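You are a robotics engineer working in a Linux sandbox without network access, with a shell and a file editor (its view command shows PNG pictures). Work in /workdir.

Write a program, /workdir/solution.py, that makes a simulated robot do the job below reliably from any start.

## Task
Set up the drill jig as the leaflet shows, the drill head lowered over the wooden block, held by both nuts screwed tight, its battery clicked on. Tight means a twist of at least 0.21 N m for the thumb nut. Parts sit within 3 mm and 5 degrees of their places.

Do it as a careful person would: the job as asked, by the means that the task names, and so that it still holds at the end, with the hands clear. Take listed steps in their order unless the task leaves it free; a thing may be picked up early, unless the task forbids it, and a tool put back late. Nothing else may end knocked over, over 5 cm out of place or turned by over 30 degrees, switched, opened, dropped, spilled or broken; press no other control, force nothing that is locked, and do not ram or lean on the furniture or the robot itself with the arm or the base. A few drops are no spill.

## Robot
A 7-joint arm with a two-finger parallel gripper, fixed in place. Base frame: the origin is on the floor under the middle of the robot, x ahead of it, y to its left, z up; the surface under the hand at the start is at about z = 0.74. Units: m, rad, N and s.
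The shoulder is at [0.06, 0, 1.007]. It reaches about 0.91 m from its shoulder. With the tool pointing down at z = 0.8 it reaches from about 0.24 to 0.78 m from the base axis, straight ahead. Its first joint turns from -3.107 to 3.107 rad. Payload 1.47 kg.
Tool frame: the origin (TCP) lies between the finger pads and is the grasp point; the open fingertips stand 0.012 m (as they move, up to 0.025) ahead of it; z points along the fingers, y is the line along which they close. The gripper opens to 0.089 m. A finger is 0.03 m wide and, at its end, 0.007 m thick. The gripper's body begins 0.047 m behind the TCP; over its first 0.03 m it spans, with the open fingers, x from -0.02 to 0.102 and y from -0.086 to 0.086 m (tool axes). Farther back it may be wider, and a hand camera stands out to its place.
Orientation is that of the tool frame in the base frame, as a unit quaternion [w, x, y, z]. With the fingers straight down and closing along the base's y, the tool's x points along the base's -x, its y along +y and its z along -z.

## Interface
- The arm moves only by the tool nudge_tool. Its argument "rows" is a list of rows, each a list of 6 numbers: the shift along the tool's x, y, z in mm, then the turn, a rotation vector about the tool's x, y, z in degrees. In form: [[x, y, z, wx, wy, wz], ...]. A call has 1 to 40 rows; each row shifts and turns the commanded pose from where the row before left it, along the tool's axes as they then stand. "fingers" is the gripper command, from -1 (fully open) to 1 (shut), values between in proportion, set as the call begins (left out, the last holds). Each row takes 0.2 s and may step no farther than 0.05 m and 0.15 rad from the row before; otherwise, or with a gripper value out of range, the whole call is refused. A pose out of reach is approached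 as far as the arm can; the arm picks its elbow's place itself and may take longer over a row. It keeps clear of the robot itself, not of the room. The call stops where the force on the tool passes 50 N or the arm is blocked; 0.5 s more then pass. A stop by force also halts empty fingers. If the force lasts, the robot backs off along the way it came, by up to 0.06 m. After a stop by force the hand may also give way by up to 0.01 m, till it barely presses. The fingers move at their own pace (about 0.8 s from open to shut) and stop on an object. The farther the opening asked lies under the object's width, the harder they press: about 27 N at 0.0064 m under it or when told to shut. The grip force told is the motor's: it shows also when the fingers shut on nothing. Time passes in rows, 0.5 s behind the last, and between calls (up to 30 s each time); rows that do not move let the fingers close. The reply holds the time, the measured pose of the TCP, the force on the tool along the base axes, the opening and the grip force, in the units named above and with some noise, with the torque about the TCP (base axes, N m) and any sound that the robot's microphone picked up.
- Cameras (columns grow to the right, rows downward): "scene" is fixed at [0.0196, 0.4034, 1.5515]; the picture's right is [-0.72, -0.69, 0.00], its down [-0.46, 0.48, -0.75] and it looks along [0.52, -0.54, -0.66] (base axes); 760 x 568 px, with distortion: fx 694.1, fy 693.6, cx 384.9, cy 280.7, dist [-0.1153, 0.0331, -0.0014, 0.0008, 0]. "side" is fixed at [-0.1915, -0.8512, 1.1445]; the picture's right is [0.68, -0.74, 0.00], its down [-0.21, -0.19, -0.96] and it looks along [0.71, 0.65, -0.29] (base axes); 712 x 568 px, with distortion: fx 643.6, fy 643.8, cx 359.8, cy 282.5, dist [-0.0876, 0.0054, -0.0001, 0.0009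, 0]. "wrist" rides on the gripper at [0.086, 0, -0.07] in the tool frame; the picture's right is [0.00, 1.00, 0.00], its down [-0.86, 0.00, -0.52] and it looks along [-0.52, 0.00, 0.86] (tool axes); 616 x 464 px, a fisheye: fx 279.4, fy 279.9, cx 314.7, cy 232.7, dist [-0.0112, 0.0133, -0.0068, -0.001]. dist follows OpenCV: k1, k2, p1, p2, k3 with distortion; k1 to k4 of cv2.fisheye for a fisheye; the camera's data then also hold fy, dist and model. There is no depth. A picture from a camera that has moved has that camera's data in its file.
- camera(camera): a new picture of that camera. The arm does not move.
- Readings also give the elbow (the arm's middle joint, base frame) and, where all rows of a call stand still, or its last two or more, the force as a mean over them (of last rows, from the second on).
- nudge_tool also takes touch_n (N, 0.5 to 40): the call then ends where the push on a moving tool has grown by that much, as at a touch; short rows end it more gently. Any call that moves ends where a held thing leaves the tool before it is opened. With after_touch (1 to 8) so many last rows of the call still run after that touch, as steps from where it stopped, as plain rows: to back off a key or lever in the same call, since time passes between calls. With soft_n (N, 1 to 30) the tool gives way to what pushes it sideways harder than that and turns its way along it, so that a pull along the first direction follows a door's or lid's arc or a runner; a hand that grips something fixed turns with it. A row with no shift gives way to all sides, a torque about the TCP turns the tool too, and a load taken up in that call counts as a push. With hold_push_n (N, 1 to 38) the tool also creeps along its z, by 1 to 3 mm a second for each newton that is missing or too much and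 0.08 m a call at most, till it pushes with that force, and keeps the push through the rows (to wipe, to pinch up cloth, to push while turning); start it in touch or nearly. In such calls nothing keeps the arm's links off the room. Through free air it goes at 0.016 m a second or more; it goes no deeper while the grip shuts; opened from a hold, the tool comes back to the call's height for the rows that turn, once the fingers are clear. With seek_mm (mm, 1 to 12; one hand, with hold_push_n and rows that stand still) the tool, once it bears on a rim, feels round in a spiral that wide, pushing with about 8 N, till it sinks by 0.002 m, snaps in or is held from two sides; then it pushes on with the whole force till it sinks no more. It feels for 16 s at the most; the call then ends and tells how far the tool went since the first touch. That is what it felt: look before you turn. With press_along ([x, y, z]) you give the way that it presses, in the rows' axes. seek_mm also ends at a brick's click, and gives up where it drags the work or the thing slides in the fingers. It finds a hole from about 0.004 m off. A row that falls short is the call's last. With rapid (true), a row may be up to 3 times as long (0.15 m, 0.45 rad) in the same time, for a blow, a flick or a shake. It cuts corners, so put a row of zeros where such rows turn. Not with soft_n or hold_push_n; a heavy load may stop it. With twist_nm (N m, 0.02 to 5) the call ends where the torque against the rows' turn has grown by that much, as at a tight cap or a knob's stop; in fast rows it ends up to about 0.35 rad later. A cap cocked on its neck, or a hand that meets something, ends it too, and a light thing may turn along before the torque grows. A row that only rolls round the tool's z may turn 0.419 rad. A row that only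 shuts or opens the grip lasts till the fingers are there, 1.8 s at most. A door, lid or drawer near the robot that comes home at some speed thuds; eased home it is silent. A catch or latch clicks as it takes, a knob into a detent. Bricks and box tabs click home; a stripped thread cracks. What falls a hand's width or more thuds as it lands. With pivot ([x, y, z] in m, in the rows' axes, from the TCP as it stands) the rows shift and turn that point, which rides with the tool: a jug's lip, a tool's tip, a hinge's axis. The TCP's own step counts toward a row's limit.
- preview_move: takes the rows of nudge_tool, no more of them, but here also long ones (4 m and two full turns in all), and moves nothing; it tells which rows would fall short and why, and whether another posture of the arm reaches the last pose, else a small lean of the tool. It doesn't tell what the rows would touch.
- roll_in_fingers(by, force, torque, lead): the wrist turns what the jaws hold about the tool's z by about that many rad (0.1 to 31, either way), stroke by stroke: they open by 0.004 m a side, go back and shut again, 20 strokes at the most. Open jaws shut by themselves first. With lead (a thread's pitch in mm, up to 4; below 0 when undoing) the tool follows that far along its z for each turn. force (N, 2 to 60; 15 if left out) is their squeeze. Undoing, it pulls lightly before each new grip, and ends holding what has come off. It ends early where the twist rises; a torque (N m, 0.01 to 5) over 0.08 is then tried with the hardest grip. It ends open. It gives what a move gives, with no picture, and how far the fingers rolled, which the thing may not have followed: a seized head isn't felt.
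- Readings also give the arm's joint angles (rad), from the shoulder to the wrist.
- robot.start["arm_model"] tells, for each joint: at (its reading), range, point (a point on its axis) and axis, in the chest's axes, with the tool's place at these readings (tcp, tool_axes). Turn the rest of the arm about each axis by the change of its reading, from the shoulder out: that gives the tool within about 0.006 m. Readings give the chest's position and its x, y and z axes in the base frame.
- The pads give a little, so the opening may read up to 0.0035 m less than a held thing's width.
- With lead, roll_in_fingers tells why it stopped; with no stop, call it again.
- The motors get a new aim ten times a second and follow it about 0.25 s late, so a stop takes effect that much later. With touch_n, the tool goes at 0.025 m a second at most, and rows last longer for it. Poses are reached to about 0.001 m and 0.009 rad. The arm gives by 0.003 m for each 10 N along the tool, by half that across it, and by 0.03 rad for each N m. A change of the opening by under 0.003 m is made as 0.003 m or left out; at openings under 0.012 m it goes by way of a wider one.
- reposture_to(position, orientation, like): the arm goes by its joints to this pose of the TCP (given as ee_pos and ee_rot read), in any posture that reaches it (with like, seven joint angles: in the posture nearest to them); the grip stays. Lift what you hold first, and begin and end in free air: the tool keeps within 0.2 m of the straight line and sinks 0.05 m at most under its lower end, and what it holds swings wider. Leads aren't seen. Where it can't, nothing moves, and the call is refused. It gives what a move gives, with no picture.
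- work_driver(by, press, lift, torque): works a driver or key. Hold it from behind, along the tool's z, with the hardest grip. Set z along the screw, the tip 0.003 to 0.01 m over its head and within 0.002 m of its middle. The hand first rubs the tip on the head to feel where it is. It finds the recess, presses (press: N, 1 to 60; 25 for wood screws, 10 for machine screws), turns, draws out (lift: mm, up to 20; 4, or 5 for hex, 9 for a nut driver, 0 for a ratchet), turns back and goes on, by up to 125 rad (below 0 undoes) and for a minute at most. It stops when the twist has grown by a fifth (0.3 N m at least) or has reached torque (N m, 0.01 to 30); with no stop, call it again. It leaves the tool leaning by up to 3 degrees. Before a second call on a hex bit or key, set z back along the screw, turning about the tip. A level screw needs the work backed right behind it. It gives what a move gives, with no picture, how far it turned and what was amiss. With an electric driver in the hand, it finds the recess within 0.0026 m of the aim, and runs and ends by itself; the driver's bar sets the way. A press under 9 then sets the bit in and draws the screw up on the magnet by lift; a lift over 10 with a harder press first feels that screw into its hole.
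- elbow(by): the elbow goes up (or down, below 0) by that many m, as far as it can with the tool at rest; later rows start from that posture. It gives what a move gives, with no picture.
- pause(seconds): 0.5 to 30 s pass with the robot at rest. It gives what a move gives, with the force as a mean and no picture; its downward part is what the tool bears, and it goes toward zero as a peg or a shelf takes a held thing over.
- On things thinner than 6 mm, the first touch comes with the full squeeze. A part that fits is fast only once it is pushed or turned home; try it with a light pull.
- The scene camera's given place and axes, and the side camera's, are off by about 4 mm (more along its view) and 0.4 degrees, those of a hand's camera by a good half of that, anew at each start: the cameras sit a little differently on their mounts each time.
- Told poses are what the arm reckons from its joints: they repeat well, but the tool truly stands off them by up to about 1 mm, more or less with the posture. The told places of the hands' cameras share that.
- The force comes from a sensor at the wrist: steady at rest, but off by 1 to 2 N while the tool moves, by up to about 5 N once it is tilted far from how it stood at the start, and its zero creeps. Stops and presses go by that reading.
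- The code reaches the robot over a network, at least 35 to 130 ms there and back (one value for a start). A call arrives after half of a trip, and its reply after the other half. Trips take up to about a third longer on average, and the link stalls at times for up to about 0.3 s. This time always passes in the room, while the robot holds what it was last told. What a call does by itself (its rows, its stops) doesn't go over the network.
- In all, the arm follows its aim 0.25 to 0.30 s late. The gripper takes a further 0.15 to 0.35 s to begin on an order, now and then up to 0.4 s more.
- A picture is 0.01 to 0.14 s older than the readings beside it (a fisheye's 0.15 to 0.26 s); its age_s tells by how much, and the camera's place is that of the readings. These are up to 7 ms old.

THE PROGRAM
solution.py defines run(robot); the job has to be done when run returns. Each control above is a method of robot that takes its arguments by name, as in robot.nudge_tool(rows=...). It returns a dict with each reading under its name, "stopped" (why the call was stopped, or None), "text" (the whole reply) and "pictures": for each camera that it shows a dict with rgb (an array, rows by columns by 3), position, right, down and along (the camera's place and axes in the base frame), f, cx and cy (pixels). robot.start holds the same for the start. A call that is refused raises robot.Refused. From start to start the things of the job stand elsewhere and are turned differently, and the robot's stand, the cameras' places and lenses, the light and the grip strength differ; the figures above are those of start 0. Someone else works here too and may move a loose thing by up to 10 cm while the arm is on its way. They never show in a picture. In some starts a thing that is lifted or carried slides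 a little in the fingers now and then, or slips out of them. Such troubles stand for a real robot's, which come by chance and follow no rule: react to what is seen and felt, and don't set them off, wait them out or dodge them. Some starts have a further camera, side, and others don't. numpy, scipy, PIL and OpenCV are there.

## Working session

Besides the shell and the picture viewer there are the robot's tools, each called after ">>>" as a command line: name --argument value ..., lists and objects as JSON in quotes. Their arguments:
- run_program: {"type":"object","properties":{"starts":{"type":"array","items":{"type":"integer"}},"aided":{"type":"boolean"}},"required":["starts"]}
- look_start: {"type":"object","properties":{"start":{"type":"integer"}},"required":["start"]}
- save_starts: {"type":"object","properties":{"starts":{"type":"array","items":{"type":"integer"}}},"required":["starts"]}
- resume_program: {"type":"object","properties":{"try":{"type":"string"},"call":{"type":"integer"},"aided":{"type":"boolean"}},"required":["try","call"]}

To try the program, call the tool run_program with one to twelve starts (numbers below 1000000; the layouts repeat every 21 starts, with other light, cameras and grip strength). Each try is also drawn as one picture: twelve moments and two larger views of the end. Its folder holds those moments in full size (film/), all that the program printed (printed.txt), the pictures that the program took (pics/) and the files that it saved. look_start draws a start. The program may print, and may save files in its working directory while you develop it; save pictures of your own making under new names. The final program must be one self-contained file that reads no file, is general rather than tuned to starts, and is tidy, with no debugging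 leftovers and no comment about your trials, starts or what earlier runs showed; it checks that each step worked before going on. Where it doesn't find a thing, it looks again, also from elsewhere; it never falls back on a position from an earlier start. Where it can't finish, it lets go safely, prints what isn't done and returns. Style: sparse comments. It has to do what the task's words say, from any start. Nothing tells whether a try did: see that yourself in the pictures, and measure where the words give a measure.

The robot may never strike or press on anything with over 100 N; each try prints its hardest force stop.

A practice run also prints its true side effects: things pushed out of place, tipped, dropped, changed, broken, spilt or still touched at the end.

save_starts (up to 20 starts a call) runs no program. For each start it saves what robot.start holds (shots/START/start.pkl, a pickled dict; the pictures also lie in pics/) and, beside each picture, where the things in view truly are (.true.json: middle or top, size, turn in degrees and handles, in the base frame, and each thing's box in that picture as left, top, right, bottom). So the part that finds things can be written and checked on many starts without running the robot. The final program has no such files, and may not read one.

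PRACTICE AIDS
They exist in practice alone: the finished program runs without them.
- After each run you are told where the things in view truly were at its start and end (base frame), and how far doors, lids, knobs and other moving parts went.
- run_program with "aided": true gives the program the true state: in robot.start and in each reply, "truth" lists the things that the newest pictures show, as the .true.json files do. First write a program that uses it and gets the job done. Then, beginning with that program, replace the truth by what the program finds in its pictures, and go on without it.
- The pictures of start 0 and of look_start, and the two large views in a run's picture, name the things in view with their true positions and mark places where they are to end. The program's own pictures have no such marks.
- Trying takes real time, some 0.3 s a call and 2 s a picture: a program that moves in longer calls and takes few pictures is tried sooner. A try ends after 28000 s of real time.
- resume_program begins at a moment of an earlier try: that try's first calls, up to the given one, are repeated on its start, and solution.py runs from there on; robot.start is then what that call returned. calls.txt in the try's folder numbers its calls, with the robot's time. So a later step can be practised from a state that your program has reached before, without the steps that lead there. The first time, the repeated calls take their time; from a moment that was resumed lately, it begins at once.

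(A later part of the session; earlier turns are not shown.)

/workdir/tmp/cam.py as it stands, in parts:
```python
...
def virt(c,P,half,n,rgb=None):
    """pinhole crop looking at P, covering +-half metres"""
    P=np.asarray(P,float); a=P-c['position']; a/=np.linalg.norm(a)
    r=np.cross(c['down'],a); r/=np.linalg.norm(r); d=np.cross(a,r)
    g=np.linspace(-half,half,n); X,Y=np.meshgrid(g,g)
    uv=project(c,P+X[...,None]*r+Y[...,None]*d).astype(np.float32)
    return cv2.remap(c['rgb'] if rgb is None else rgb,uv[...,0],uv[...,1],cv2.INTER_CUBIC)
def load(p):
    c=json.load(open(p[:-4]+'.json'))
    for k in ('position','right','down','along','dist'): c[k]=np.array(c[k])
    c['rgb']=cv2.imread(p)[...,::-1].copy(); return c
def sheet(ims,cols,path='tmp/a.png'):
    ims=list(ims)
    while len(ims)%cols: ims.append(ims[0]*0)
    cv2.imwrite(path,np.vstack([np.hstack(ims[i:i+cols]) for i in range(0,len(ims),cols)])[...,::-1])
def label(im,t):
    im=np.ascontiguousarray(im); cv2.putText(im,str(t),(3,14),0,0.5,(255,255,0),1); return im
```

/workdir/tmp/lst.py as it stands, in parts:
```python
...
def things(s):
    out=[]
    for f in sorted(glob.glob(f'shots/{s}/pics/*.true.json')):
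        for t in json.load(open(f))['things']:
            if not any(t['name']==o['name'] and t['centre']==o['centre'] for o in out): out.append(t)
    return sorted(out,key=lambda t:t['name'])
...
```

View /workdir/tmp/a.png

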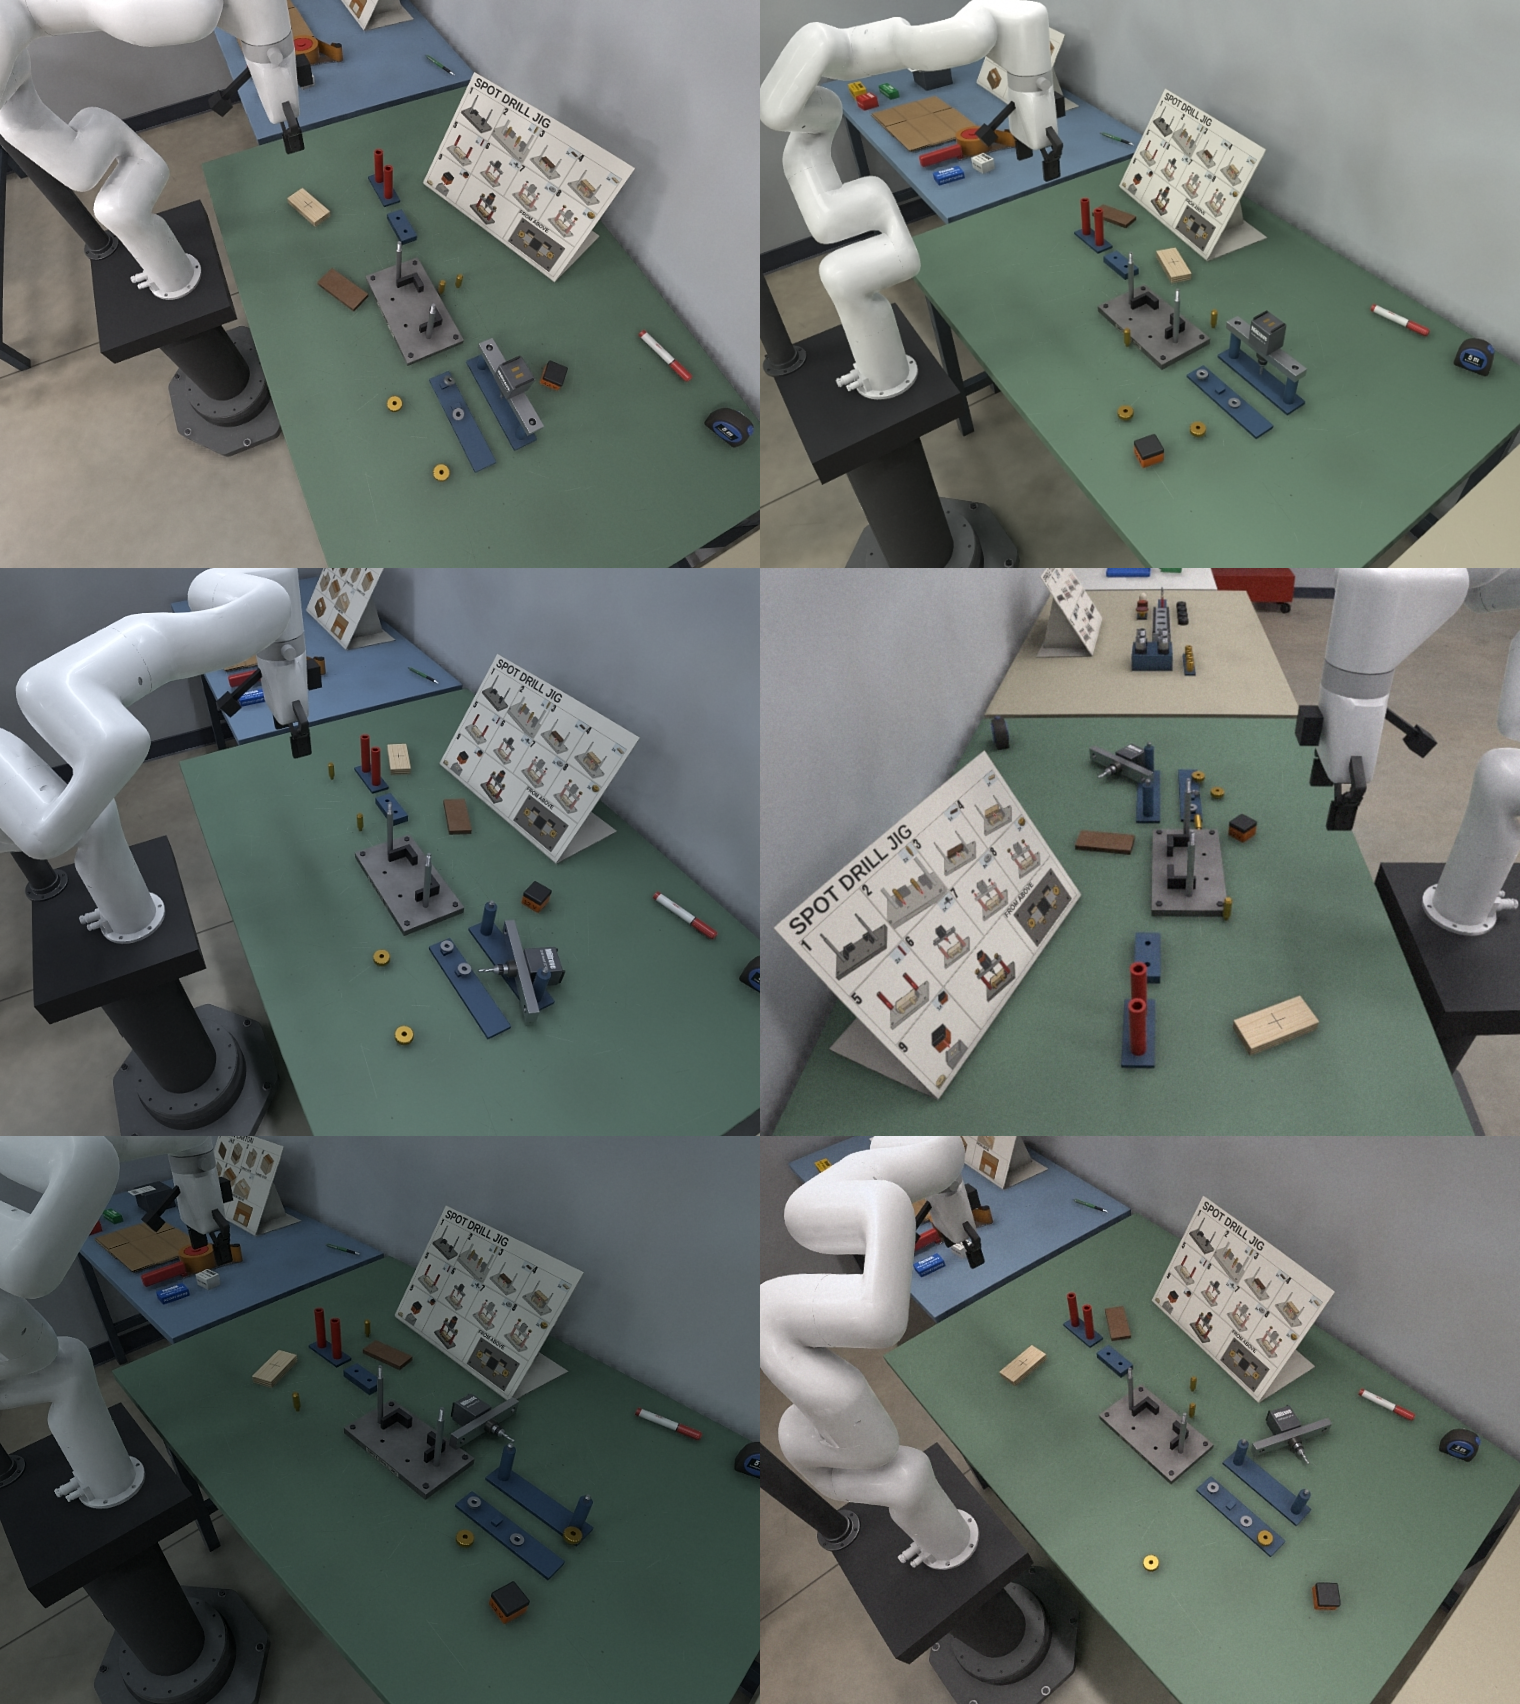

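```bash
cd /workdir; echo $PYTHONPATH; which gcc g++ cc; python3 --version; cat > tmp/t.py <<'E'
from cam import *; from lst import things
ims=[]
for s in [0,3,4,5,7,9,10,11,12,14,15,17,20,1,13,16]:
    sl=[t for t in things(s) if 'sleeve' in t['name']]
    o=np.mean([t['centre'] for t in sl],0)
    c=load(f'shots/{s}/pics/000_scene.png')
    im=virt(c,[o[0],o[1]-0.58,0.76],0.2,330); im=np.clip(im*(100/im.mean()),0,255).astype('uint8')
    ims.append(label(im,s))
sheet(ims,4)
E
python3 tmp/t.py && echo ok
```

```text
Python 3.13.15
okwhich: no gcc in (/usr/local/sbin:/usr/local/bin:/usr/sbin:/usr/bin:/sbin:/bin)
which: no g++ in (/usr/local/sbin:/usr/local/bin:/usr/sbin:/usr/bin:/sbin:/bin)
which: no cc in (/usr/local/sbin:/usr/local/bin:/usr/sbin:/usr/bin:/sbin:/bin)
```

View /workdir/tmp/a.png

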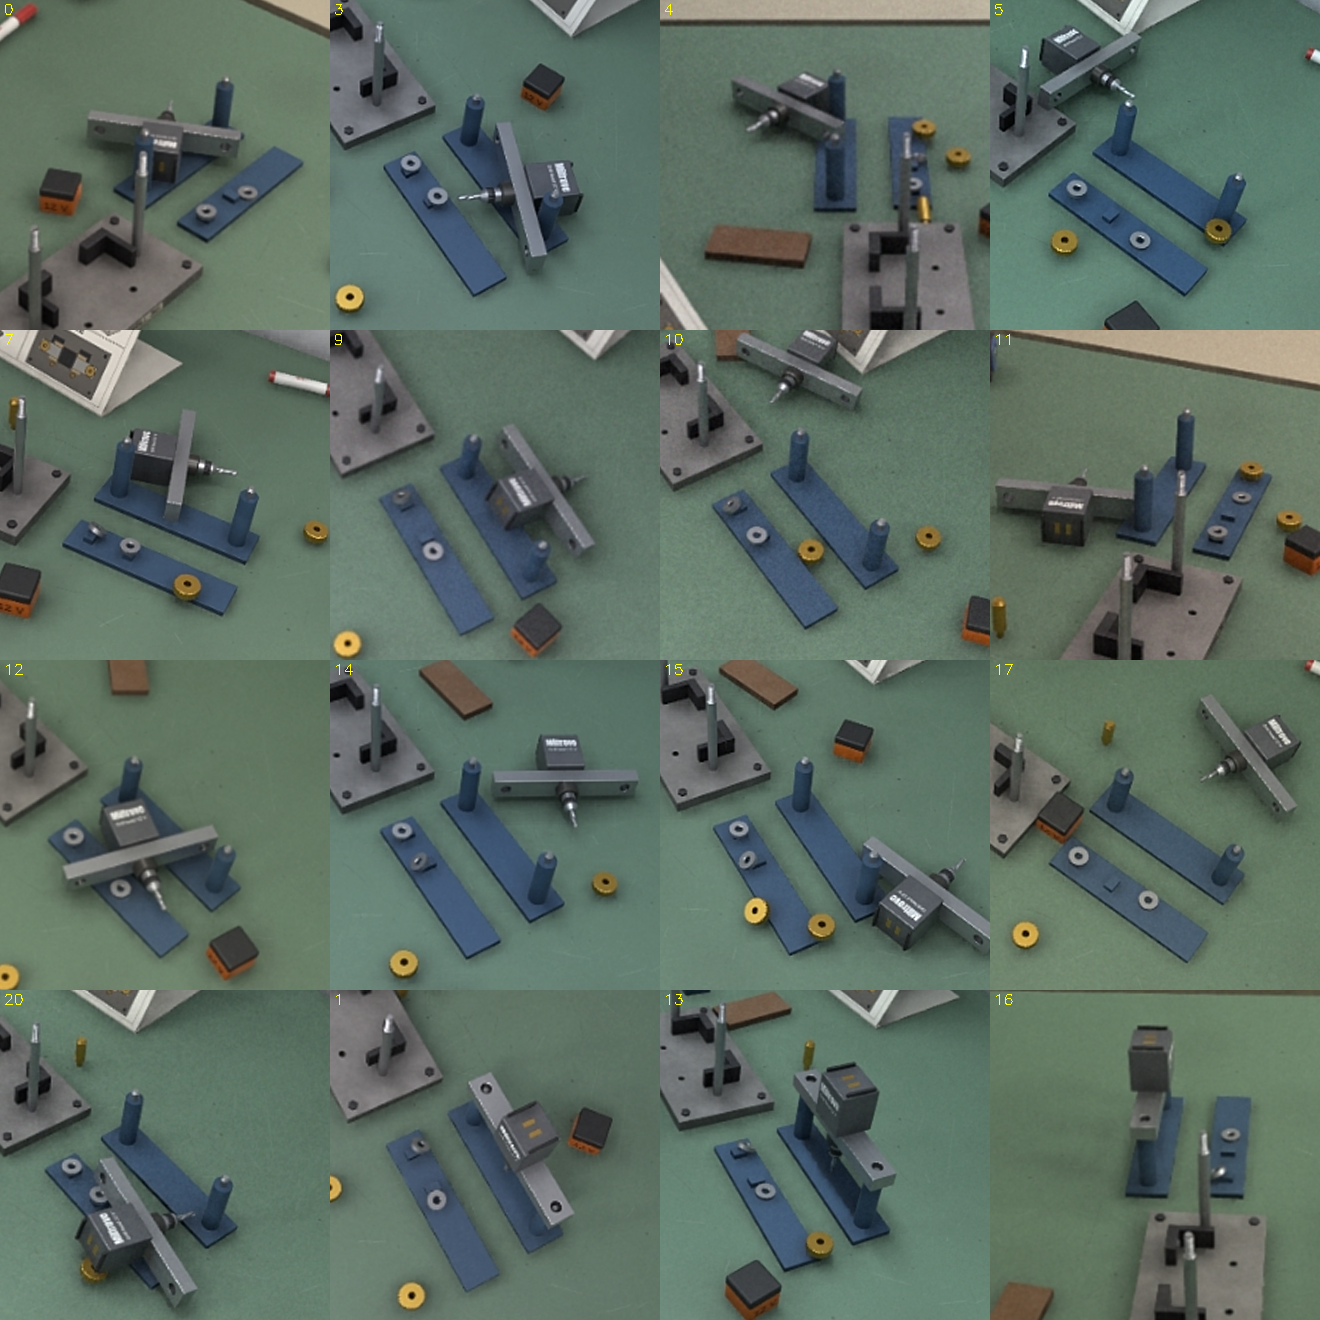

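```bash
cd /workdir; cat > tmp/t.py <<'E'
from cam import *; from lst import things
from scipy.spatial.transform import Rotation as R
np.set_printoptions(precision=3,suppress=True,linewidth=200)
for s in range(0,40,3):
    st=pickle.load(open(f'shots/{s}/start.pkl','rb'))
    c=st['pictures']['wrist']; q=st['ee_rot']; M=R.from_quat(q[1:]+q[:1]).as_matrix()
    print(s,(c['position']-st['ee_pos'])@M,c['along']@M,c['f'],c['rgb'].shape,st['pictures']['scene']['f'],st['pictures']['scene']['rgb'].shape,list(st['pictures']),st['joint angles'][2::2])
print([things(s)==things(s+21) for s in range(19)])
E
python3 tmp/t.py
cat > solution.py <<'E'
import numpy as np, time, pickle
from scipy.spatial.transform import Rotation as Rot
def quat(q): return Rot.from_quat(list(q[1:])+[q[0]]).as_matrix()
DOWN=np.diag([-1.,1,-1])
def rz(a): return Rot.from_euler('z',a,degrees=True).as_matrix()
def ry(a): return Rot.from_euler('y',a,degrees=True).as_matrix()
def run(robot):
    st=robot.start
    S={'p':np.array(st['ee_pos']),'R':quat(st['ee_rot'])}
    log=[]
    def go(p,R,**k):
        p=np.array(p,float); p0,R0=S['p'],S['R']
        w=Rot.from_matrix(R0.T@R).as_rotvec()
        n=int(max(np.linalg.norm(p-p0)/0.04,np.linalg.norm(w)/0.14))+1
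        rows=[];Rc=R0
        for i in range(n):
            rows.append(list(Rc.T@(p-p0)/n*1000)+list(np.degrees(w/n))); Rc=Rc@Rot.from_rotvec(w/n).as_matrix()
        t=time.time()
        r=robot.nudge_tool(rows=[[float(x) for x in a] for a in rows],**k)
        S['p'],S['R']=p,R
        print(r['time_s'],np.round((np.array(r['ee_pos'])-p)*1000,1),np.round(Rot.from_matrix(R.T@quat(r['ee_rot'])).as_rotvec(degrees=True),2),r['stopped'],r['joint angles'],list(r['pictures']),round(time.time()-t,1))
        return r
    def look():
        r=robot.camera(camera='wrist'); log.append(r); print('   cam',np.round((np.array(r['ee_pos'])-S['p'])*1000,1)); return r
    # jig near (0.575,-0.22)
    go([0.5,-0.2,1.05],DOWN); r=look(); print(r['text'],r.keys())
    go([0.56,-0.22,0.93],DOWN); look()
    go([0.56,-0.22,0.93],rz(90)@DOWN); look()
    go([0.60,-0.22,0.93],rz(180)@DOWN); look()
    go([0.56,-0.22,0.95],rz(90)@DOWN)
    go([0.50,-0.22,0.93],DOWN)
    go([0.50,-0.25,0.82],ry(-25)@DOWN); look()
    go([0.50,-0.25,0.98],DOWN)
    go([0.58,-0.44,0.98],ry(-20)@DOWN); look()
    go([0.58,-0.49,0.85],ry(-40)@DOWN); look()
    go([0.45,-0.55,0.85],ry(-10)@DOWN); look()
    go([0.45,-0.45,1.0],DOWN)
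    go([0.60,0.07,1.0],DOWN); look()
    go([0.58,0.1,0.86],ry(-25)@DOWN); look()
    go([0.58,0.0,1.0],ry(-25)@DOWN)
    r=go([0.79,-0.12,0.92],ry(-45)@DOWN); look(); print(r['text'])
    pickle.dump(log,open('log.pkl','wb'))
E
```

```text
0 [ 0.087 -0.    -0.07 ] [-0.516  0.002  0.857] 279.4 (464, 616, 3) 694.1 (568, 760, 3) ['scene', 'wrist', 'side'] [-0.005, -0.002, 2.182]
3 [ 0.086 -0.001 -0.07 ] [-0.517  0.     0.856] 279.4 (464, 616, 3) 554.6 (568, 760, 3) ['scene', 'wrist', 'side'] [-0.897, -0.623, -2.613]
6 [ 0.085 -0.    -0.07 ] [-0.516 -0.     0.857] 279.4 (464, 616, 3) 515.0 (568, 760, 3) ['scene', 'wrist', 'side'] [0.031, -0.002, -2.379]
9 [ 0.085 -0.001 -0.071] [-0.516 -0.001  0.857] 279.4 (464, 616, 3) 664.9 (568, 760, 3) ['scene', 'wrist', 'side'] [-0.288, -0.07, -2.496]
12 [ 0.086 -0.001 -0.07 ] [-0.516  0.001  0.856] 279.4 (464, 616, 3) 560.7 (568, 760, 3) ['scene', 'wrist', 'side'] [-0.768, -0.562, -2.674]
15 [ 0.085 -0.    -0.07 ] [-0.518 -0.001  0.856] 279.4 (464, 616, 3) 544.0 (568, 760, 3) ['scene', 'wrist', 'side'] [0.38, 0.054, 2.658]
18 [ 0.085 -0.001 -0.07 ] [-0.517  0.     0.856] 279.4 (464, 616, 3) 520.7 (568, 760, 3) ['scene', 'wrist', 'side'] [-0.709, -0.602, -2.342]
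21 [ 0.085  0.001 -0.07 ] [-0.518 -0.001  0.856] 279.4 (464, 616, 3) 587.6 (568, 760, 3) ['scene', 'wrist', 'side'] [0.426, 0.131, 2.827]
24 [ 0.085  0.001 -0.07 ] [-0.517  0.001  0.856] 279.4 (464, 616, 3) 541.3 (568, 760, 3) ['scene', 'wrist', 'side'] [0.747, 0.543, 2.133]
27 [ 0.087 -0.001 -0.07 ] [-0.517  0.001  0.856] 279.4 (464, 616, 3) 470.7 (568, 760, 3) ['scene', 'wrist', 'side'] [0.789, 0.593, 2.196]
30 [ 0.085  0.    -0.07 ] [-0.517  0.001  0.856] 279.4 (464, 616, 3) 495.4 (568, 760, 3) ['scene', 'wrist', 'side'] [-0.564, -0.297, -2.464]
33 [ 0.085  0.001 -0.07 ] [-0.516 -0.001  0.857] 279.4 (464, 616, 3) 694.1 (568, 760, 3) ['scene', 'wrist', 'side'] [0.01, 0.0, -2.571]
36 [ 0.087 -0.001 -0.07 ] [-0.517 -0.001  0.856] 279.4 (464, 616, 3) 694.1 (568, 760, 3) ['scene', 'wrist', 'side'] [-0.037, -0.012, 2.471]
39 [ 0.087 -0.    -0.07 ] [-0.518 -0.001  0.855] 279.4 (464, 616, 3) 544.4 (568, 760, 3) ['scene', 'wrist', 'side'] [0.517, -0.021, 2.372]
[False, False, False, False, False, False, False, False, False, False, False, False, False, False, False, False, False, False, False]
```

>>> run_program --starts '[18]' --aided true

```text
start 18: the program crashed; ended at 2 s after 2 calls; force stops 0; side effects: none; picture: runs/003_start18/film.png
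truly, at the start (base frame, m): waste board middle [0.434, -0.072, 0.746], turned -140.0 degrees; wooden block middle [0.406, 0.103, 0.749], turned 99.0 degrees; stop pin middle [0.462, -0.159, 0.764], turned -109.0 degrees; depth sleeve middle [0.665, 0.13, 0.797], turned -90.0 degrees; thick washer middle [0.57, -0.435, 0.758], turned -90.0 degrees; stop pin middle [0.711, -0.211, 0.764], turned 119.0 degrees; depth sleeve middle [0.665, 0.07, 0.797], turned -90.0 degrees; thick washer middle [0.57, -0.485, 0.758], turned -90.0 degrees; small drill head middle [0.66, -0.505, 0.827], turned -90.0 degrees; thumb nut middle [0.433, -0.508, 0.748], turned 66.0 degrees; thumb nut middle [0.468, -0.586, 0.748], turned 25.0 degrees; battery pack middle [0.766, -0.498, 0.757], turned -47.0 degrees
truly, at the end (base frame, m): waste board middle [0.434, -0.072, 0.746], turned -140.0 degrees; wooden block middle [0.406, 0.103, 0.749], turned 99.0 degrees; stop pin middle [0.462, -0.159, 0.764], turned -109.0 degrees; depth sleeve middle [0.665, 0.13, 0.797], turned -90.0 degrees; thick washer middle [0.57, -0.435, 0.758], turned -90.0 degrees; stop pin middle [0.711, -0.211, 0.764], turned 119.0 degrees; depth sleeve middle [0.665, 0.07, 0.797], turned -90.0 degrees; thick washer middle [0.57, -0.485, 0.758], turned -90.0 degrees; small drill head middle [0.66, -0.505, 0.827], turned -90.0 degrees; thumb nut middle [0.433, -0.508, 0.748], turned 66.0 degrees; thumb nut middle [0.468, -0.586, 0.748], turned 25.0 degrees; battery pack middle [0.766, -0.498, 0.757], turned -47.0 degrees
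2.0 [-0.1 -0.3 -0.6] [-0.11  0.11 -0.11] None [1.527, -1.028, -1.21, 1.703, -0.965, 1.806, -2.878] [] 0.8
Traceback (most recent call last):
  File "solution.py", line 26, in run
    go([0.5,-0.2,1.05],DOWN); r=look(); print(r['text'],r.keys())
                                ~~~~^^
  File "solution.py", line 24, in look
    r=robot.camera(camera='wrist'); log.append(r); print('   cam',np.round((np.array(r['ee_pos'])-S['p'])*1000,1)); return r
                                                                                     ~^^^^^^^^^^
KeyError: 'ee_pos'
```

```bash
cd /workdir; cat > tmp/t.py <<'E'
from cam import *; from lst import things
for s in range(19):
    a,b=things(s),things(s+21)
    for t in a:
        d=min(np.linalg.norm(np.subtract(t['centre'],u['centre'])) for u in b if u['name']==t['name'])
        if d>0.0011: print(s,t['name'],d)
E
python3 tmp/t.py
sed -i "s/; print('   cam'.*; return r/; return r/" solution.py
sed -i "s/S\['p'\],S\['R'\]=p,R$/S['p'],S['R']=p,R; log.append(r)/" solution.py; ls runs/003_start18 runs/003_start18/*; cat runs/003_start18/calls.txt | cut -c1-300
```

```text
6 battery pack 0.0014142135623730963
runs/003_start18/calls.txt
runs/003_start18/film.png
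runs/003_start18/printed.txt
runs/003_start18/solution.py

runs/003_start18:
calls.txt
film
film.png
pics
printed.txt
solution.py

runs/003_start18/film:
00_0s.png
01_0s.png
02_0s.png
03_0s.png
04_0s.png
05_0s.png
06_2s.png
07_2s.png
08_2s.png
09_2s.png
10_2s.png
11_2s.png

runs/003_start18/pics:
000_scene.json
000_scene.png
000_side.json
000_side.png
000_wrist.json
000_wrist.png
002_wrist.json
002_wrist.png
1 2.0 s nudge_tool
2 2.0 s camera
```

>>> run_program --starts '[18]' --aided true

```text
start 18: the program ran to its end; ended at 30 s after 27 calls; force stops 0; side effects: none; picture: runs/004_start18/film.png
truly, at the start (base frame, m): waste board middle [0.434, -0.072, 0.746], turned -140.0 degrees; wooden block middle [0.406, 0.103, 0.749], turned 99.0 degrees; stop pin middle [0.462, -0.159, 0.764], turned -109.0 degrees; depth sleeve middle [0.665, 0.13, 0.797], turned -90.0 degrees; thick washer middle [0.57, -0.435, 0.758], turned -90.0 degrees; stop pin middle [0.711, -0.211, 0.764], turned 119.0 degrees; depth sleeve middle [0.665, 0.07, 0.797], turned -90.0 degrees; thick washer middle [0.57, -0.485, 0.758], turned -90.0 degrees; small drill head middle [0.66, -0.505, 0.827], turned -90.0 degrees; thumb nut middle [0.433, -0.508, 0.748], turned 66.0 degrees; thumb nut middle [0.468, -0.586, 0.748], turned 25.0 degrees; battery pack middle [0.766, -0.498, 0.757], turned -47.0 degrees
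truly, at the end (base frame, m): waste board middle [0.434, -0.072, 0.746], turned -140.0 degrees; wooden block middle [0.406, 0.103, 0.749], turned 99.0 degrees; stop pin middle [0.462, -0.159, 0.764], turned -109.0 degrees; depth sleeve middle [0.665, 0.13, 0.797], turned -90.0 degrees; thick washer middle [0.57, -0.435, 0.758], turned -90.0 degrees; stop pin middle [0.711, -0.211, 0.764], turned 119.0 degrees; depth sleeve middle [0.665, 0.07, 0.797], turned -90.0 degrees; thick washer middle [0.57, -0.485, 0.758], turned -90.0 degrees; small drill head middle [0.66, -0.505, 0.827], turned -90.0 degrees; thumb nut middle [0.433, -0.508, 0.748], turned 66.0 degrees; thumb nut middle [0.468, -0.586, 0.748], turned 25.0 degrees; battery pack middle [0.766, -0.498, 0.757], turned -47.0 degrees
2.0 [-0.6 -0.3 -0.7] [-0.11  0.11 -0.11] None [1.524, -1.026, -1.21, 1.707, -0.963, 1.803, -2.88] [] 1.4
taken dict_keys(['stopped', 'text', 'taken', 'truth', 'pictures'])
3.4 [-0.3  0.4 -0.8] [ 0.    0.11 -0.11] None [1.672, -1.155, -1.468, 1.702, -1.145, 1.613, -2.882] [] 0.8
4.8 [-0.3 -0.7 -0.5] [-0.35 -0.35 75.29] None [1.822, -1.635, -1.075, 1.674, -1.58, 2.066, -3.061] [] 0.8
5.6 [-40.6  -0.2  -0.7] [ -0.17   0.   165.18] None [1.822, -1.632, -1.079, 1.677, -1.581, 2.068, -3.06] [] 0.6
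8.7 [38.1 10.3 -0.7] [ -0.47   0.   165.21] None [1.965, -1.562, -1.07, 1.492, -1.599, 2.07, -1.517] [] 1.8
11.6 [156.5  25.7  -0.7] [  0.33   0.17 165.52] None [2.154, -1.534, -1.126, 1.257, -1.677, 2.007, 0.0] [] 1.8
13.1 [148.8  84.6  -0.4] [7.0070e+01 1.2000e-01 1.4972e+02] None [2.58, -1.527, -1.374, 0.696, -1.759, 2.164, -0.152] [] 1.3
14.7 [148.5  84.   -0.3] [  0.     0.17 165.05] None [2.197, -1.471, -1.058, 1.246, -1.639, 2.087, 0.047] [] 1.1
16.6 [-5.810e+01  4.375e+02  3.000e-01] [5.630e+01 6.000e-02 1.553e+02] None [2.316, -1.489, -1.049, 1.529, -1.265, 2.388, 0.635] [] 1.3
18.0 [-70.9 536.2   0.6] [1.0666e+02 1.1000e-01 1.2635e+02] None [2.517, -1.625, -1.312, 1.351, -1.246, 2.412, 0.686] [] 1.2
20.2 [170.  686.7  -0.8] [ 28.61   0.38 162.65] None [2.602, -1.606, -1.272, 1.405, -1.548, 1.998, 0.625] [] 1.4
22.5 [1.963e+02 4.907e+02 2.000e-01] [ -0.17   0.33 164.94] None [2.463, -1.415, -1.08, 1.333, -1.522, 2.077, 0.445] [] 1.4
25.4 [  35.8 -426.5   -0.6] [ -0.33   0.17 165.29] None [2.372, -1.253, -1.21, 0.417, -1.768, 2.004, -0.595] [] 2.7
26.2 [  56.2 -456.8  137.5] [ 35.85   4.95 161.7 ] None [2.403, -1.246, -1.22, 0.361, -1.778, 1.998, -0.62] [] 0.6
28.0 [ -26.3 -274.9  124.9] [ 36.14   4.82 161.49] None [2.016, -1.126, -1.061, 0.99, -1.422, 2.224, -0.225] [] 1.1
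30.0 [-419.2  -78.9   44.3] [ 89.16   4.56 139.36] None [1.543, -1.518, -1.031, 2.009, -1.155, 2.37, 0.305] [] 1.6
time_s: 30.0
ee_pos: [0.3708, -0.1989, 0.9643]
ee_rot: [0.023, 0.976, 0.127, -0.174]
ft_force: [-0.2, -0.3, 0.2]
torque: [0.05, -0.03, -0.01]
width: 0.0888
grip_force: 0.0
joint angles: [1.543, -1.518, -1.031, 2.009, -1.155, 2.37, 0.305]
elbow: [0.0972, -0.292, 1.049]
joints allow a turn about the tool's z of: [3.491, -3.142]
chest position: [0.0001, 0.0, 1.0072]
chest axes: [[1.0, 0.0, 0.0], [0.0, 1.0, 0.0], [0.0, 0.0, 1.0]]
```

```bash
cd /workdir; mkdir -p src; cat > tmp/t.py <<'E'
import pickle
L=pickle.load(open('runs/004_start18/log.pkl','rb'))
print(L[4]['text']); print(L[4].keys()); print(L[1]['truth'][:2]); print(L[1]['taken'])
E
python3 tmp/t.py
cat > src/a_base.py <<'E'
"""Sets up the spot drill jig: pins, waste board, block, sleeves, drill head, washers, nuts, battery."""
import itertools
import re

import cv2
import numpy as np
from scipy import ndimage
from scipy.spatial.transform import Rotation

MM = 1e-3
X, Y, Z = np.eye(3)


class Trouble(Exception):
    """A step did not work."""


# ---------------------------------------------------------------- geometry

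def unit(v):
    v = np.asarray(v, float)
    return v / (np.linalg.norm(v, axis=-1, keepdims=True) + 1e-12)


def norm(v):
    return np.linalg.norm(v, axis=-1)


def turn(axis, degrees):
    return Rotation.from_rotvec(unit(axis) * np.radians(degrees)).as_matrix()


def rotvec(R):
    return Rotation.from_matrix(R).as_rotvec()


def spin(w):
    return Rotation.from_rotvec(w).as_matrix()


def angle(a, b):
    return np.degrees(np.arccos(np.clip(np.sum(unit(a) * unit(b), -1), -1, 1)))


def swing(a, b):
    """The shortest turn that takes direction a to b."""
    axis = np.cross(a, b)
    if norm(axis) < 1e-9:
        axis = np.cross(a, X if abs(a[0]) < 0.9 else Y)
    return turn(axis, angle(a, b))


def pose(p=(0, 0, 0), R=None):
    T = np.eye(4)
    T[:3, 3] = p
    if R is not None:
        T[:3, :3] = R
    return T


def inv(T):
    return np.linalg.inv(T)


def apply(T, points):
    return np.asarray(points, float) @ T[:3, :3].T + T[:3, 3]


def shifted(T, by):
    T = T.copy()
    T[..., :3, 3] += by
    return T


def heading(v):
    return np.degrees(np.arctan2(v[..., 1], v[..., 0]))


def blend(A, B, s):
    w = rotvec(B[:3, :3] @ A[:3, :3].T)
    return pose(A[:3, 3] + s * (B[:3, 3] - A[:3, 3]), spin(w * s) @ A[:3, :3])


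def gap(A, B):
    """Distance (m) and turn (degrees) between two poses."""
    return norm(A[:3, 3] - B[:3, 3]), np.degrees(norm(rotvec(A[:3, :3].T @ B[:3, :3])))


# ---------------------------------------------------------------- kinematics

class Chain:
    def __init__(self, start):
        m = start["arm_model"]
        chest = pose(start["chest position"], np.array(start["chest axes"]).T)
        self.at = np.array(m["at"])
        self.low, self.high = np.array(m["range"]).T
        self.points = apply(chest, m["point"])
        self.axes = unit(np.array(m["axis"]) @ chest[:3, :3].T)
        self.tool = chest @ pose(m["tcp"], Rotation.from_matrix(np.array(m["tool_axes"]).T).as_matrix())
        self.shoulder = self.points[0]

    def forward(self, q):
        """Tool poses, joint points and joint axes for rows of joint angles."""
        n = len(q)
        R, t = np.tile(np.eye(3), (n, 1, 1)), np.zeros((n, 3))
        points, axes = [], []
        for p, a, by in zip(self.points, self.axes, (q - self.at).T):
            points.append(R @ p + t)
            axes.append(R @ a)
            K = np.cross(np.eye(3), a)
            R = R @ (np.eye(3) + np.sin(by)[:, None, None] * K + (1 - np.cos(by))[:, None, None] * (K @ K))
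            t = points[-1] - R @ p
        T = np.tile(np.eye(4), (n, 1, 1))
        T[:, :3, :3], T[:, :3, 3] = R, t
        return T @ self.tool, np.stack(points, 1), np.stack(axes, 1)

    def upright_seed(self, T):
        """An elbow-up posture that faces each pose."""
        bearing = np.radians(heading(T[:, :3, 3] - 0.25 * T[:, :3, 2] - self.shoulder))
        q = np.tile([0.0, 0.3, 0.0, 1.5, 0.0, 1.5, 0.0], (len(T), 1))
        q[:, 0] = bearing
        R = self.forward(q)[0][:, :3, :3]
        half = unit(R[:, :, 2] + T[:, :3, 2])
        x = T[:, :3, 0] - 2 * half * np.sum(half * T[:, :3, 0], 1, keepdims=True)
        q[:, 6] = np.arctan2(np.sum(x * R[:, :, 1], 1), np.sum(x * R[:, :, 0], 1))
        return q

    def solve(self, T, seed=None, rounds=40):
        """Joint angles for rows of tool poses, and which of them are reached."""
        q = self.upright_seed(T) if seed is None else np.array(seed, float)
        free = np.array([1, 1, 0.15, 1, 1, 1, 1])
        for _ in range(rounds):
            F, points, axes = self.forward(q)
            miss = np.hstack([T[:, :3, 3] - F[:, :3, 3],
                              0.2 * rotvec(T[:, :3, :3] @ F[:, :3, :3].transpose(0, 2, 1))])
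            if norm(miss).max() < 1e-4:
                break
            J = np.concatenate([np.cross(axes, F[:, None, :3, 3] - points), 0.2 * axes], 2) * free[:, None]
            damping = (1e-5 + 0.02 * norm(miss))[:, None, None] * np.eye(6)
            step = (J @ np.linalg.solve(J.transpose(0, 2, 1) @ J + damping, miss[..., None]))[..., 0] * free
            step /= np.maximum(1, np.abs(step).max(1, keepdims=True) / 0.4)
            q = np.clip(q + step, self.low + 0.08, self.high - 0.08)
        return q, norm(miss) < 5e-4
E
cat > tmp/t.py <<'E'
import sys; sys.path.insert(0,'src')
from a_base import *
import pickle,time
np.set_printoptions(precision=3,suppress=True,linewidth=200)
st=pickle.load(open('shots/18/start.pkl','rb')); ch=Chain(st)
L=pickle.load(open('runs/004_start18/log.pkl','rb'))
for r in L[::3]:
    if 'ee_pos' in r:
        F=ch.forward(np.array([r['joint angles']]))[0][0]; q=r['ee_rot']
        print((F[:3,3]-r['ee_pos'])*1000, gap(F,pose(R=Rotation.from_quat(q[1:]+q[:1]).as_matrix()))[1])
D=np.diag([1.,-1,-1])
T=np.array([pose([x,0,0.78],turn(Y,-t)@D) for x,t in [(0.3,0),(0.45,0),(0.6,0),(0.75,0),(0.78,0),(0.6,45),(0.45,45),(0.6,90),(0.85,30),(0.9,45),(0.92,55),(0.935,60)]])
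t=time.time();q,ok=ch.solve(T);print(q,ok,time.time()-t)
print(ch.forward(np.zeros((1,7))))
E
python3 tmp/t.py
```

```text
time_s: 4.8
ee_pos: [0.5597, -0.2207, 0.9295]
ee_rot: [0.0, -0.128, 0.992, 0.004]
ft_force: [0.1, -0.2, -0.1]
torque: [0.03, -0.01, 0.0]
width: 0.0888
grip_force: 0.1
joint angles: [1.822, -1.635, -1.075, 1.674, -1.58, 2.066, -3.061]
elbow: [0.1781, -0.2729, 1.0132]
out of reach, approached as far as the arm can: row 3 (row 3: joint 7 at its end (1 is at the shoulder); short by 0.0 m and 0.14 rad)
joints allow a turn about the tool's z of: [6.109, 0.0]
chest position: [0.0001, 0.0, 1.0072]
chest axes: [[1.0, 0.0, 0.0], [0.0, 1.0, 0.0], [0.0, 0.0, 1.0]]
dict_keys(['stopped', 'text', 'time_s', 'ee_pos', 'ee_rot', 'ft_force', 'torque', 'width', 'grip_force', 'joint angles', 'elbow', 'out of reach, approached as far as the arm can', "joints allow a turn about the tool's z of", 'chest position', 'chest axes', 'truth', 'pictures'])
[{'name': 'waste board', 'centre': [0.434, -0.072, 0.746], 'size': [0.11, 0.05, 0.012], 'yaw': -140.0, 'tilt': 0, 'foot_top_z': [0.74, 0.752]}, {'name': 'wooden block', 'centre': [0.406, 0.103, 0.749], 'size': [0.11, 0.05, 0.018], 'yaw': 99.0, 'tilt': 0, 'foot_top_z': [0.74, 0.758]}]

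[ 0.032  0.106 -0.047] 0.030810796841408444
[-0.11  -0.301 -0.361] 0.0977449747791141
[0.23  0.291 0.638] 0.12744214055971978
[ 0.021 -0.026  0.154] 0.11125791291589653
[ 0.193 -0.05   0.77 ] 0.13787678318695754
[-0.065  0.186  0.461] 0.13105506019621652
[[ 0.    -0.372  0.     3.054 -0.     0.46  -0.   ]
 [ 0.     0.11   0.     2.542 -0.     0.49  -0.   ]
 [ 0.     0.494  0.     1.953 -0.     0.695 -0.   ]
 [ 0.     1.005  0.     1.058 -0.     1.08  -0.   ]
 [ 0.     1.234 -0.     0.637 -0.     1.27  -0.   ]
 [ 0.     0.538  0.     2.488  0.    -0.67  -0.   ]
 [ 0.     0.429  0.     2.958 -0.    -1.031 -0.   ]
 [ 0.     1.227  0.     2.156  0.    -1.578 -0.   ]
 [ 0.     1.066 -0.     1.159 -0.     0.393 -0.   ]
 [ 0.     1.245 -0.     0.991  0.     0.12  -0.   ]
 [ 0.     1.38  -0.     0.861  0.    -0.059 -0.   ]
 [ 0.     1.557 -0.     0.589  0.    -0.052 -0.   ]] [ True  True  True  True  True  True  True False  True  True  True  True] 0.018866777420043945
(array([[[-1.   , -0.   , -0.   , -0.041],
        [ 0.   , -1.   ,  0.   ,  0.   ],
        [-0.   ,  0.   ,  1.   ,  1.889],
        [ 0.   ,  0.   ,  0.   ,  1.   ]]]), array([[[ 0.06 , -0.   ,  1.007],
        [ 0.06 , -0.   ,  1.007],
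        [ 0.06 , -0.   ,  1.3  ],
        [ 0.113, -0.   ,  1.3  ],
        [ 0.035, -0.   ,  1.643],
        [ 0.035, -0.   ,  1.643],
        [-0.041,  0.   ,  1.74 ]]]), array([[[ 0.,  0.,  1.],
        [ 0.,  1.,  0.],
        [-0.,  0.,  1.],
        [ 0.,  1., -0.],
        [ 0.,  0.,  1.],
        [ 0.,  1., -0.],
        [-0.,  0.,  1.]]]))
```

```bash
cd /workdir; cat > tmp/survey.py <<'E'

import pickle, time
D=np.diag([1.,-1,-1])
def run(robot):
    ch=Chain(robot.start); log=[]; out=open('log.txt','w')
    S={'r':robot.start}
    def cur():
        r=S['r']; q=r['ee_rot']; return pose(r['ee_pos'],Rotation.from_quat(q[1:]+q[:1]).as_matrix())
    def go(p,yaw,tilt=0,bear=0,look=True):
        T=pose(p,turn(turn(Z,bear)@Y,-tilt)@turn(Z,yaw)@D)
        q,ok=ch.solve(T[None])
        x=Rotation.from_matrix(T[:3,:3]).as_quat()
        t=time.time()
        try: r=robot.reposture_to(position=list(map(float,p)),orientation=[float(v) for v in (x[3],*x[:3])],like=q[0].tolist())
        except robot.Refused as e:
            print('refused',e,p,ok); return
        S['r']=r; log.append(r)
        print(r['time_s'],np.round((cur()[:3,3]-p)*1000,1),round(gap(cur(),T)[1],2),r['stopped'],np.round(np.array(r['joint angles'])-q[0],2),round(time.time()-t,1))
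        if look:
            r=robot.pause(seconds=0.5); S['r']=r; log.append(r)
            t=time.time(); log.append(robot.camera(camera='wrist')); print('   ',np.round((cur()[:3,3]-p)*1000,1),round(time.time()-t,1),file=out)
    go([0.55,-0.2,1.05],0)
    go([0.60,-0.22,0.93],0)
    go([0.60,-0.22,0.93],90)
    go([0.60,-0.22,0.93],-90)
    go([0.58,-0.22,0.93],-179)
    go([0.53,-0.25,0.82],-179,20)
    go([0.50,-0.3,0.98],-179,look=False)
    go([0.64,-0.49,0.97],-179,35,-40)
    go([0.58,-0.49,0.86],-179,35,-20)
    go([0.45,-0.55,0.82],-179,10,-50)
    go([0.55,-0.45,1.0],-90,10,-50,look=False)
    go([0.64,-0.49,0.96],-40,35,-40)
    go([0.73,-0.42,0.97],-40,50,-30,look=False)
    go([0.77,-0.44,0.83],-40,55,-30)
    go([0.70,-0.3,1.0],-40,30,-30,look=False)
    go([0.64,0.07,1.0],-90)
    go([0.63,0.1,0.89],170,20)
    go([0.58,0.0,1.0],0,25,look=False)
    go([0.78,-0.1,0.88],0,75)
    pickle.dump(log,open('log.pkl','wb'))
E
cat src/a_base.py tmp/survey.py > solution.py
```

```text
(no output)
```

>>> run_program --starts '[18]' --aided true

```text
start 18: the program ran to its end; ended at 60 s after 47 calls; force stops 2, the hardest at 69 N; side effects: none; picture: runs/005_start18/film.png
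truly, at the start (base frame, m): waste board middle [0.434, -0.072, 0.746], turned -140.0 degrees; wooden block middle [0.406, 0.103, 0.749], turned 99.0 degrees; stop pin middle [0.462, -0.159, 0.764], turned -109.0 degrees; depth sleeve middle [0.665, 0.13, 0.797], turned -90.0 degrees; thick washer middle [0.57, -0.435, 0.758], turned -90.0 degrees; stop pin middle [0.711, -0.211, 0.764], turned 119.0 degrees; depth sleeve middle [0.665, 0.07, 0.797], turned -90.0 degrees; thick washer middle [0.57, -0.485, 0.758], turned -90.0 degrees; small drill head middle [0.66, -0.505, 0.827], turned -90.0 degrees; thumb nut middle [0.433, -0.508, 0.748], turned 66.0 degrees; thumb nut middle [0.468, -0.586, 0.748], turned 25.0 degrees; battery pack middle [0.766, -0.498, 0.757], turned -47.0 degrees
truly, at the end (base frame, m): waste board middle [0.434, -0.072, 0.746], turned -140.0 degrees; wooden block middle [0.406, 0.103, 0.749], turned 99.0 degrees; stop pin middle [0.462, -0.159, 0.764], turned -109.0 degrees; depth sleeve middle [0.665, 0.13, 0.797], turned -90.0 degrees; thick washer middle [0.57, -0.435, 0.758], turned -90.0 degrees; stop pin middle [0.711, -0.211, 0.764], turned 119.0 degrees; depth sleeve middle [0.665, 0.07, 0.797], turned -90.0 degrees; thick washer middle [0.57, -0.485, 0.758], turned -90.0 degrees; small drill head middle [0.66, -0.507, 0.827], turned -91.0 degrees; thumb nut middle [0.433, -0.508, 0.748], turned 66.0 degrees; thumb nut middle [0.468, -0.586, 0.748], turned 25.0 degrees; battery pack middle [0.766, -0.498, 0.757], turned -47.0 degrees; leaflet middle [0.903, -0.093, 0.873], turned -99.0 degrees
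3.1 [ 0.2 -0.8  0.1] 0.41 None [ 0.01  0.   -0.01 -0.    0.01  0.   -0.01] 1.6
5.2 [-0.2 -0.4  0.3] 0.34 None [ 0.01  0.   -0.02 -0.    0.01  0.01 -0.01] 0.8
8.8 [-0.4 -0.2  0.5] 0.23 None [-0.04 -0.    0.04 -0.   -0.02  0.    0.01] 1.6
14.2 [-0.1  0.   0.4] 0.23 None [ 0.03 -0.   -0.04  0.    0.02 -0.   -0.01] 2.5
17.8 [0.6 0.2 0.2] 0.26 None [ 0.02  0.   -0.02  0.    0.01 -0.   -0.  ] 1.2
20.2 [51.9 36.4 79.1] 9.06 the force on the tool passed its limit at 69 N (the readings are from after the stop); the commanded pose is now the measured one [ 0.   -0.02  0.04 -0.27 -0.17  0.4   0.2 ] 0.9
22.6 [ 0.5 -0.2  0.1] 0.26 None [ 0.   -0.   -0.    0.   -0.   -0.01  0.  ] 0.6
24.9 [0.3 0.2 0.8] 0.15 None [ 0.04 -0.   -0.05 -0.    0.06  0.   -0.04] 0.8
27.5 [ 0.4 -0.1  0.6] 0.24 None [ 0.01  0.   -0.02 -0.01  0.02  0.01 -0.02] 1.0
30.9 [ 0.4  0.5 -0.2] 0.2 None [-0.01 -0.    0.01  0.   -0.01 -0.01  0.  ] 1.1
34.3 [ 0.6  0.2 -0.3] 0.11 None [ 0.02  0.   -0.02 -0.    0.02  0.   -0.01] 1.5
36.8 [ 0.4  0.3 -0.3] 0.18 None [ 0.01  0.   -0.02 -0.    0.01  0.   -0.  ] 1.6
39.0 [-0.3 -0.2 -0.4] 0.06 None [-0.    0.    0.   -0.   -0.01  0.    0.01] 0.8
40.3 [-5.   2.4 37.7] 2.44 the force on the tool passed its limit at 50 N (the readings are from after the stop); the commanded pose is now the measured one [ 0.03 -0.11 -0.04  0.06  0.08  0.09 -0.04] 0.9
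43.0 [-0.7 -0.4  0.2] 0.19 None [ 0.02 -0.   -0.03  0.01  0.01 -0.01 -0.01] 1.0
45.2 [-0.3  0.5  0.1] 0.27 None [ 0.02 -0.   -0.03  0.    0.01 -0.   -0.  ] 1.5
52.0 [-0.3 -0.2  0.1] 0.27 None [-0.01 -0.    0.01  0.   -0.   -0.    0.  ] 2.5
56.8 [-0.6  0.3 -0.3] 0.12 None [ 0.06  0.   -0.06  0.   -0.01  0.    0.01] 1.8
59.2 [-0.4 -0.7  0.4] 0.12 None [-0.02 -0.    0.02  0.   -0.    0.   -0.01] 1.1
```

```bash
cd /workdir; cat > tmp/t.py <<'E'
from cam import *; import glob
fs=sorted(glob.glob('runs/005_start18/pics/*wrist.png'))[1:]
print([f[-13:-10] for f in fs])
sheet([label(load(f)['rgb'],f[-13:-10]) for f in [fs[i] for i in (1,2,4,7,9,12)]],2)
sheet([cv2.resize(load(fs[-1])['rgb'][:330,80:540],None,fx=3,fy=3,interpolation=cv2.INTER_CUBIC)],1,'tmp/b.png')
E
python3 tmp/t.py; cat runs/005_start18/log.txt | head -5
```

```text
['003', '007', '010', '014', '017', '021', '026', '029', '033', '038', '042', '047', '051', '056']
    [ 0.1 -0.3  0.2] 1.4
    [-0.4 -0.2  0.4] 1.0
    [-0.4 -0.2  0.6] 1.0
    [-0.1  0.   0.5] 1.1
    [0.6 0.1 0.1] 1.1
```

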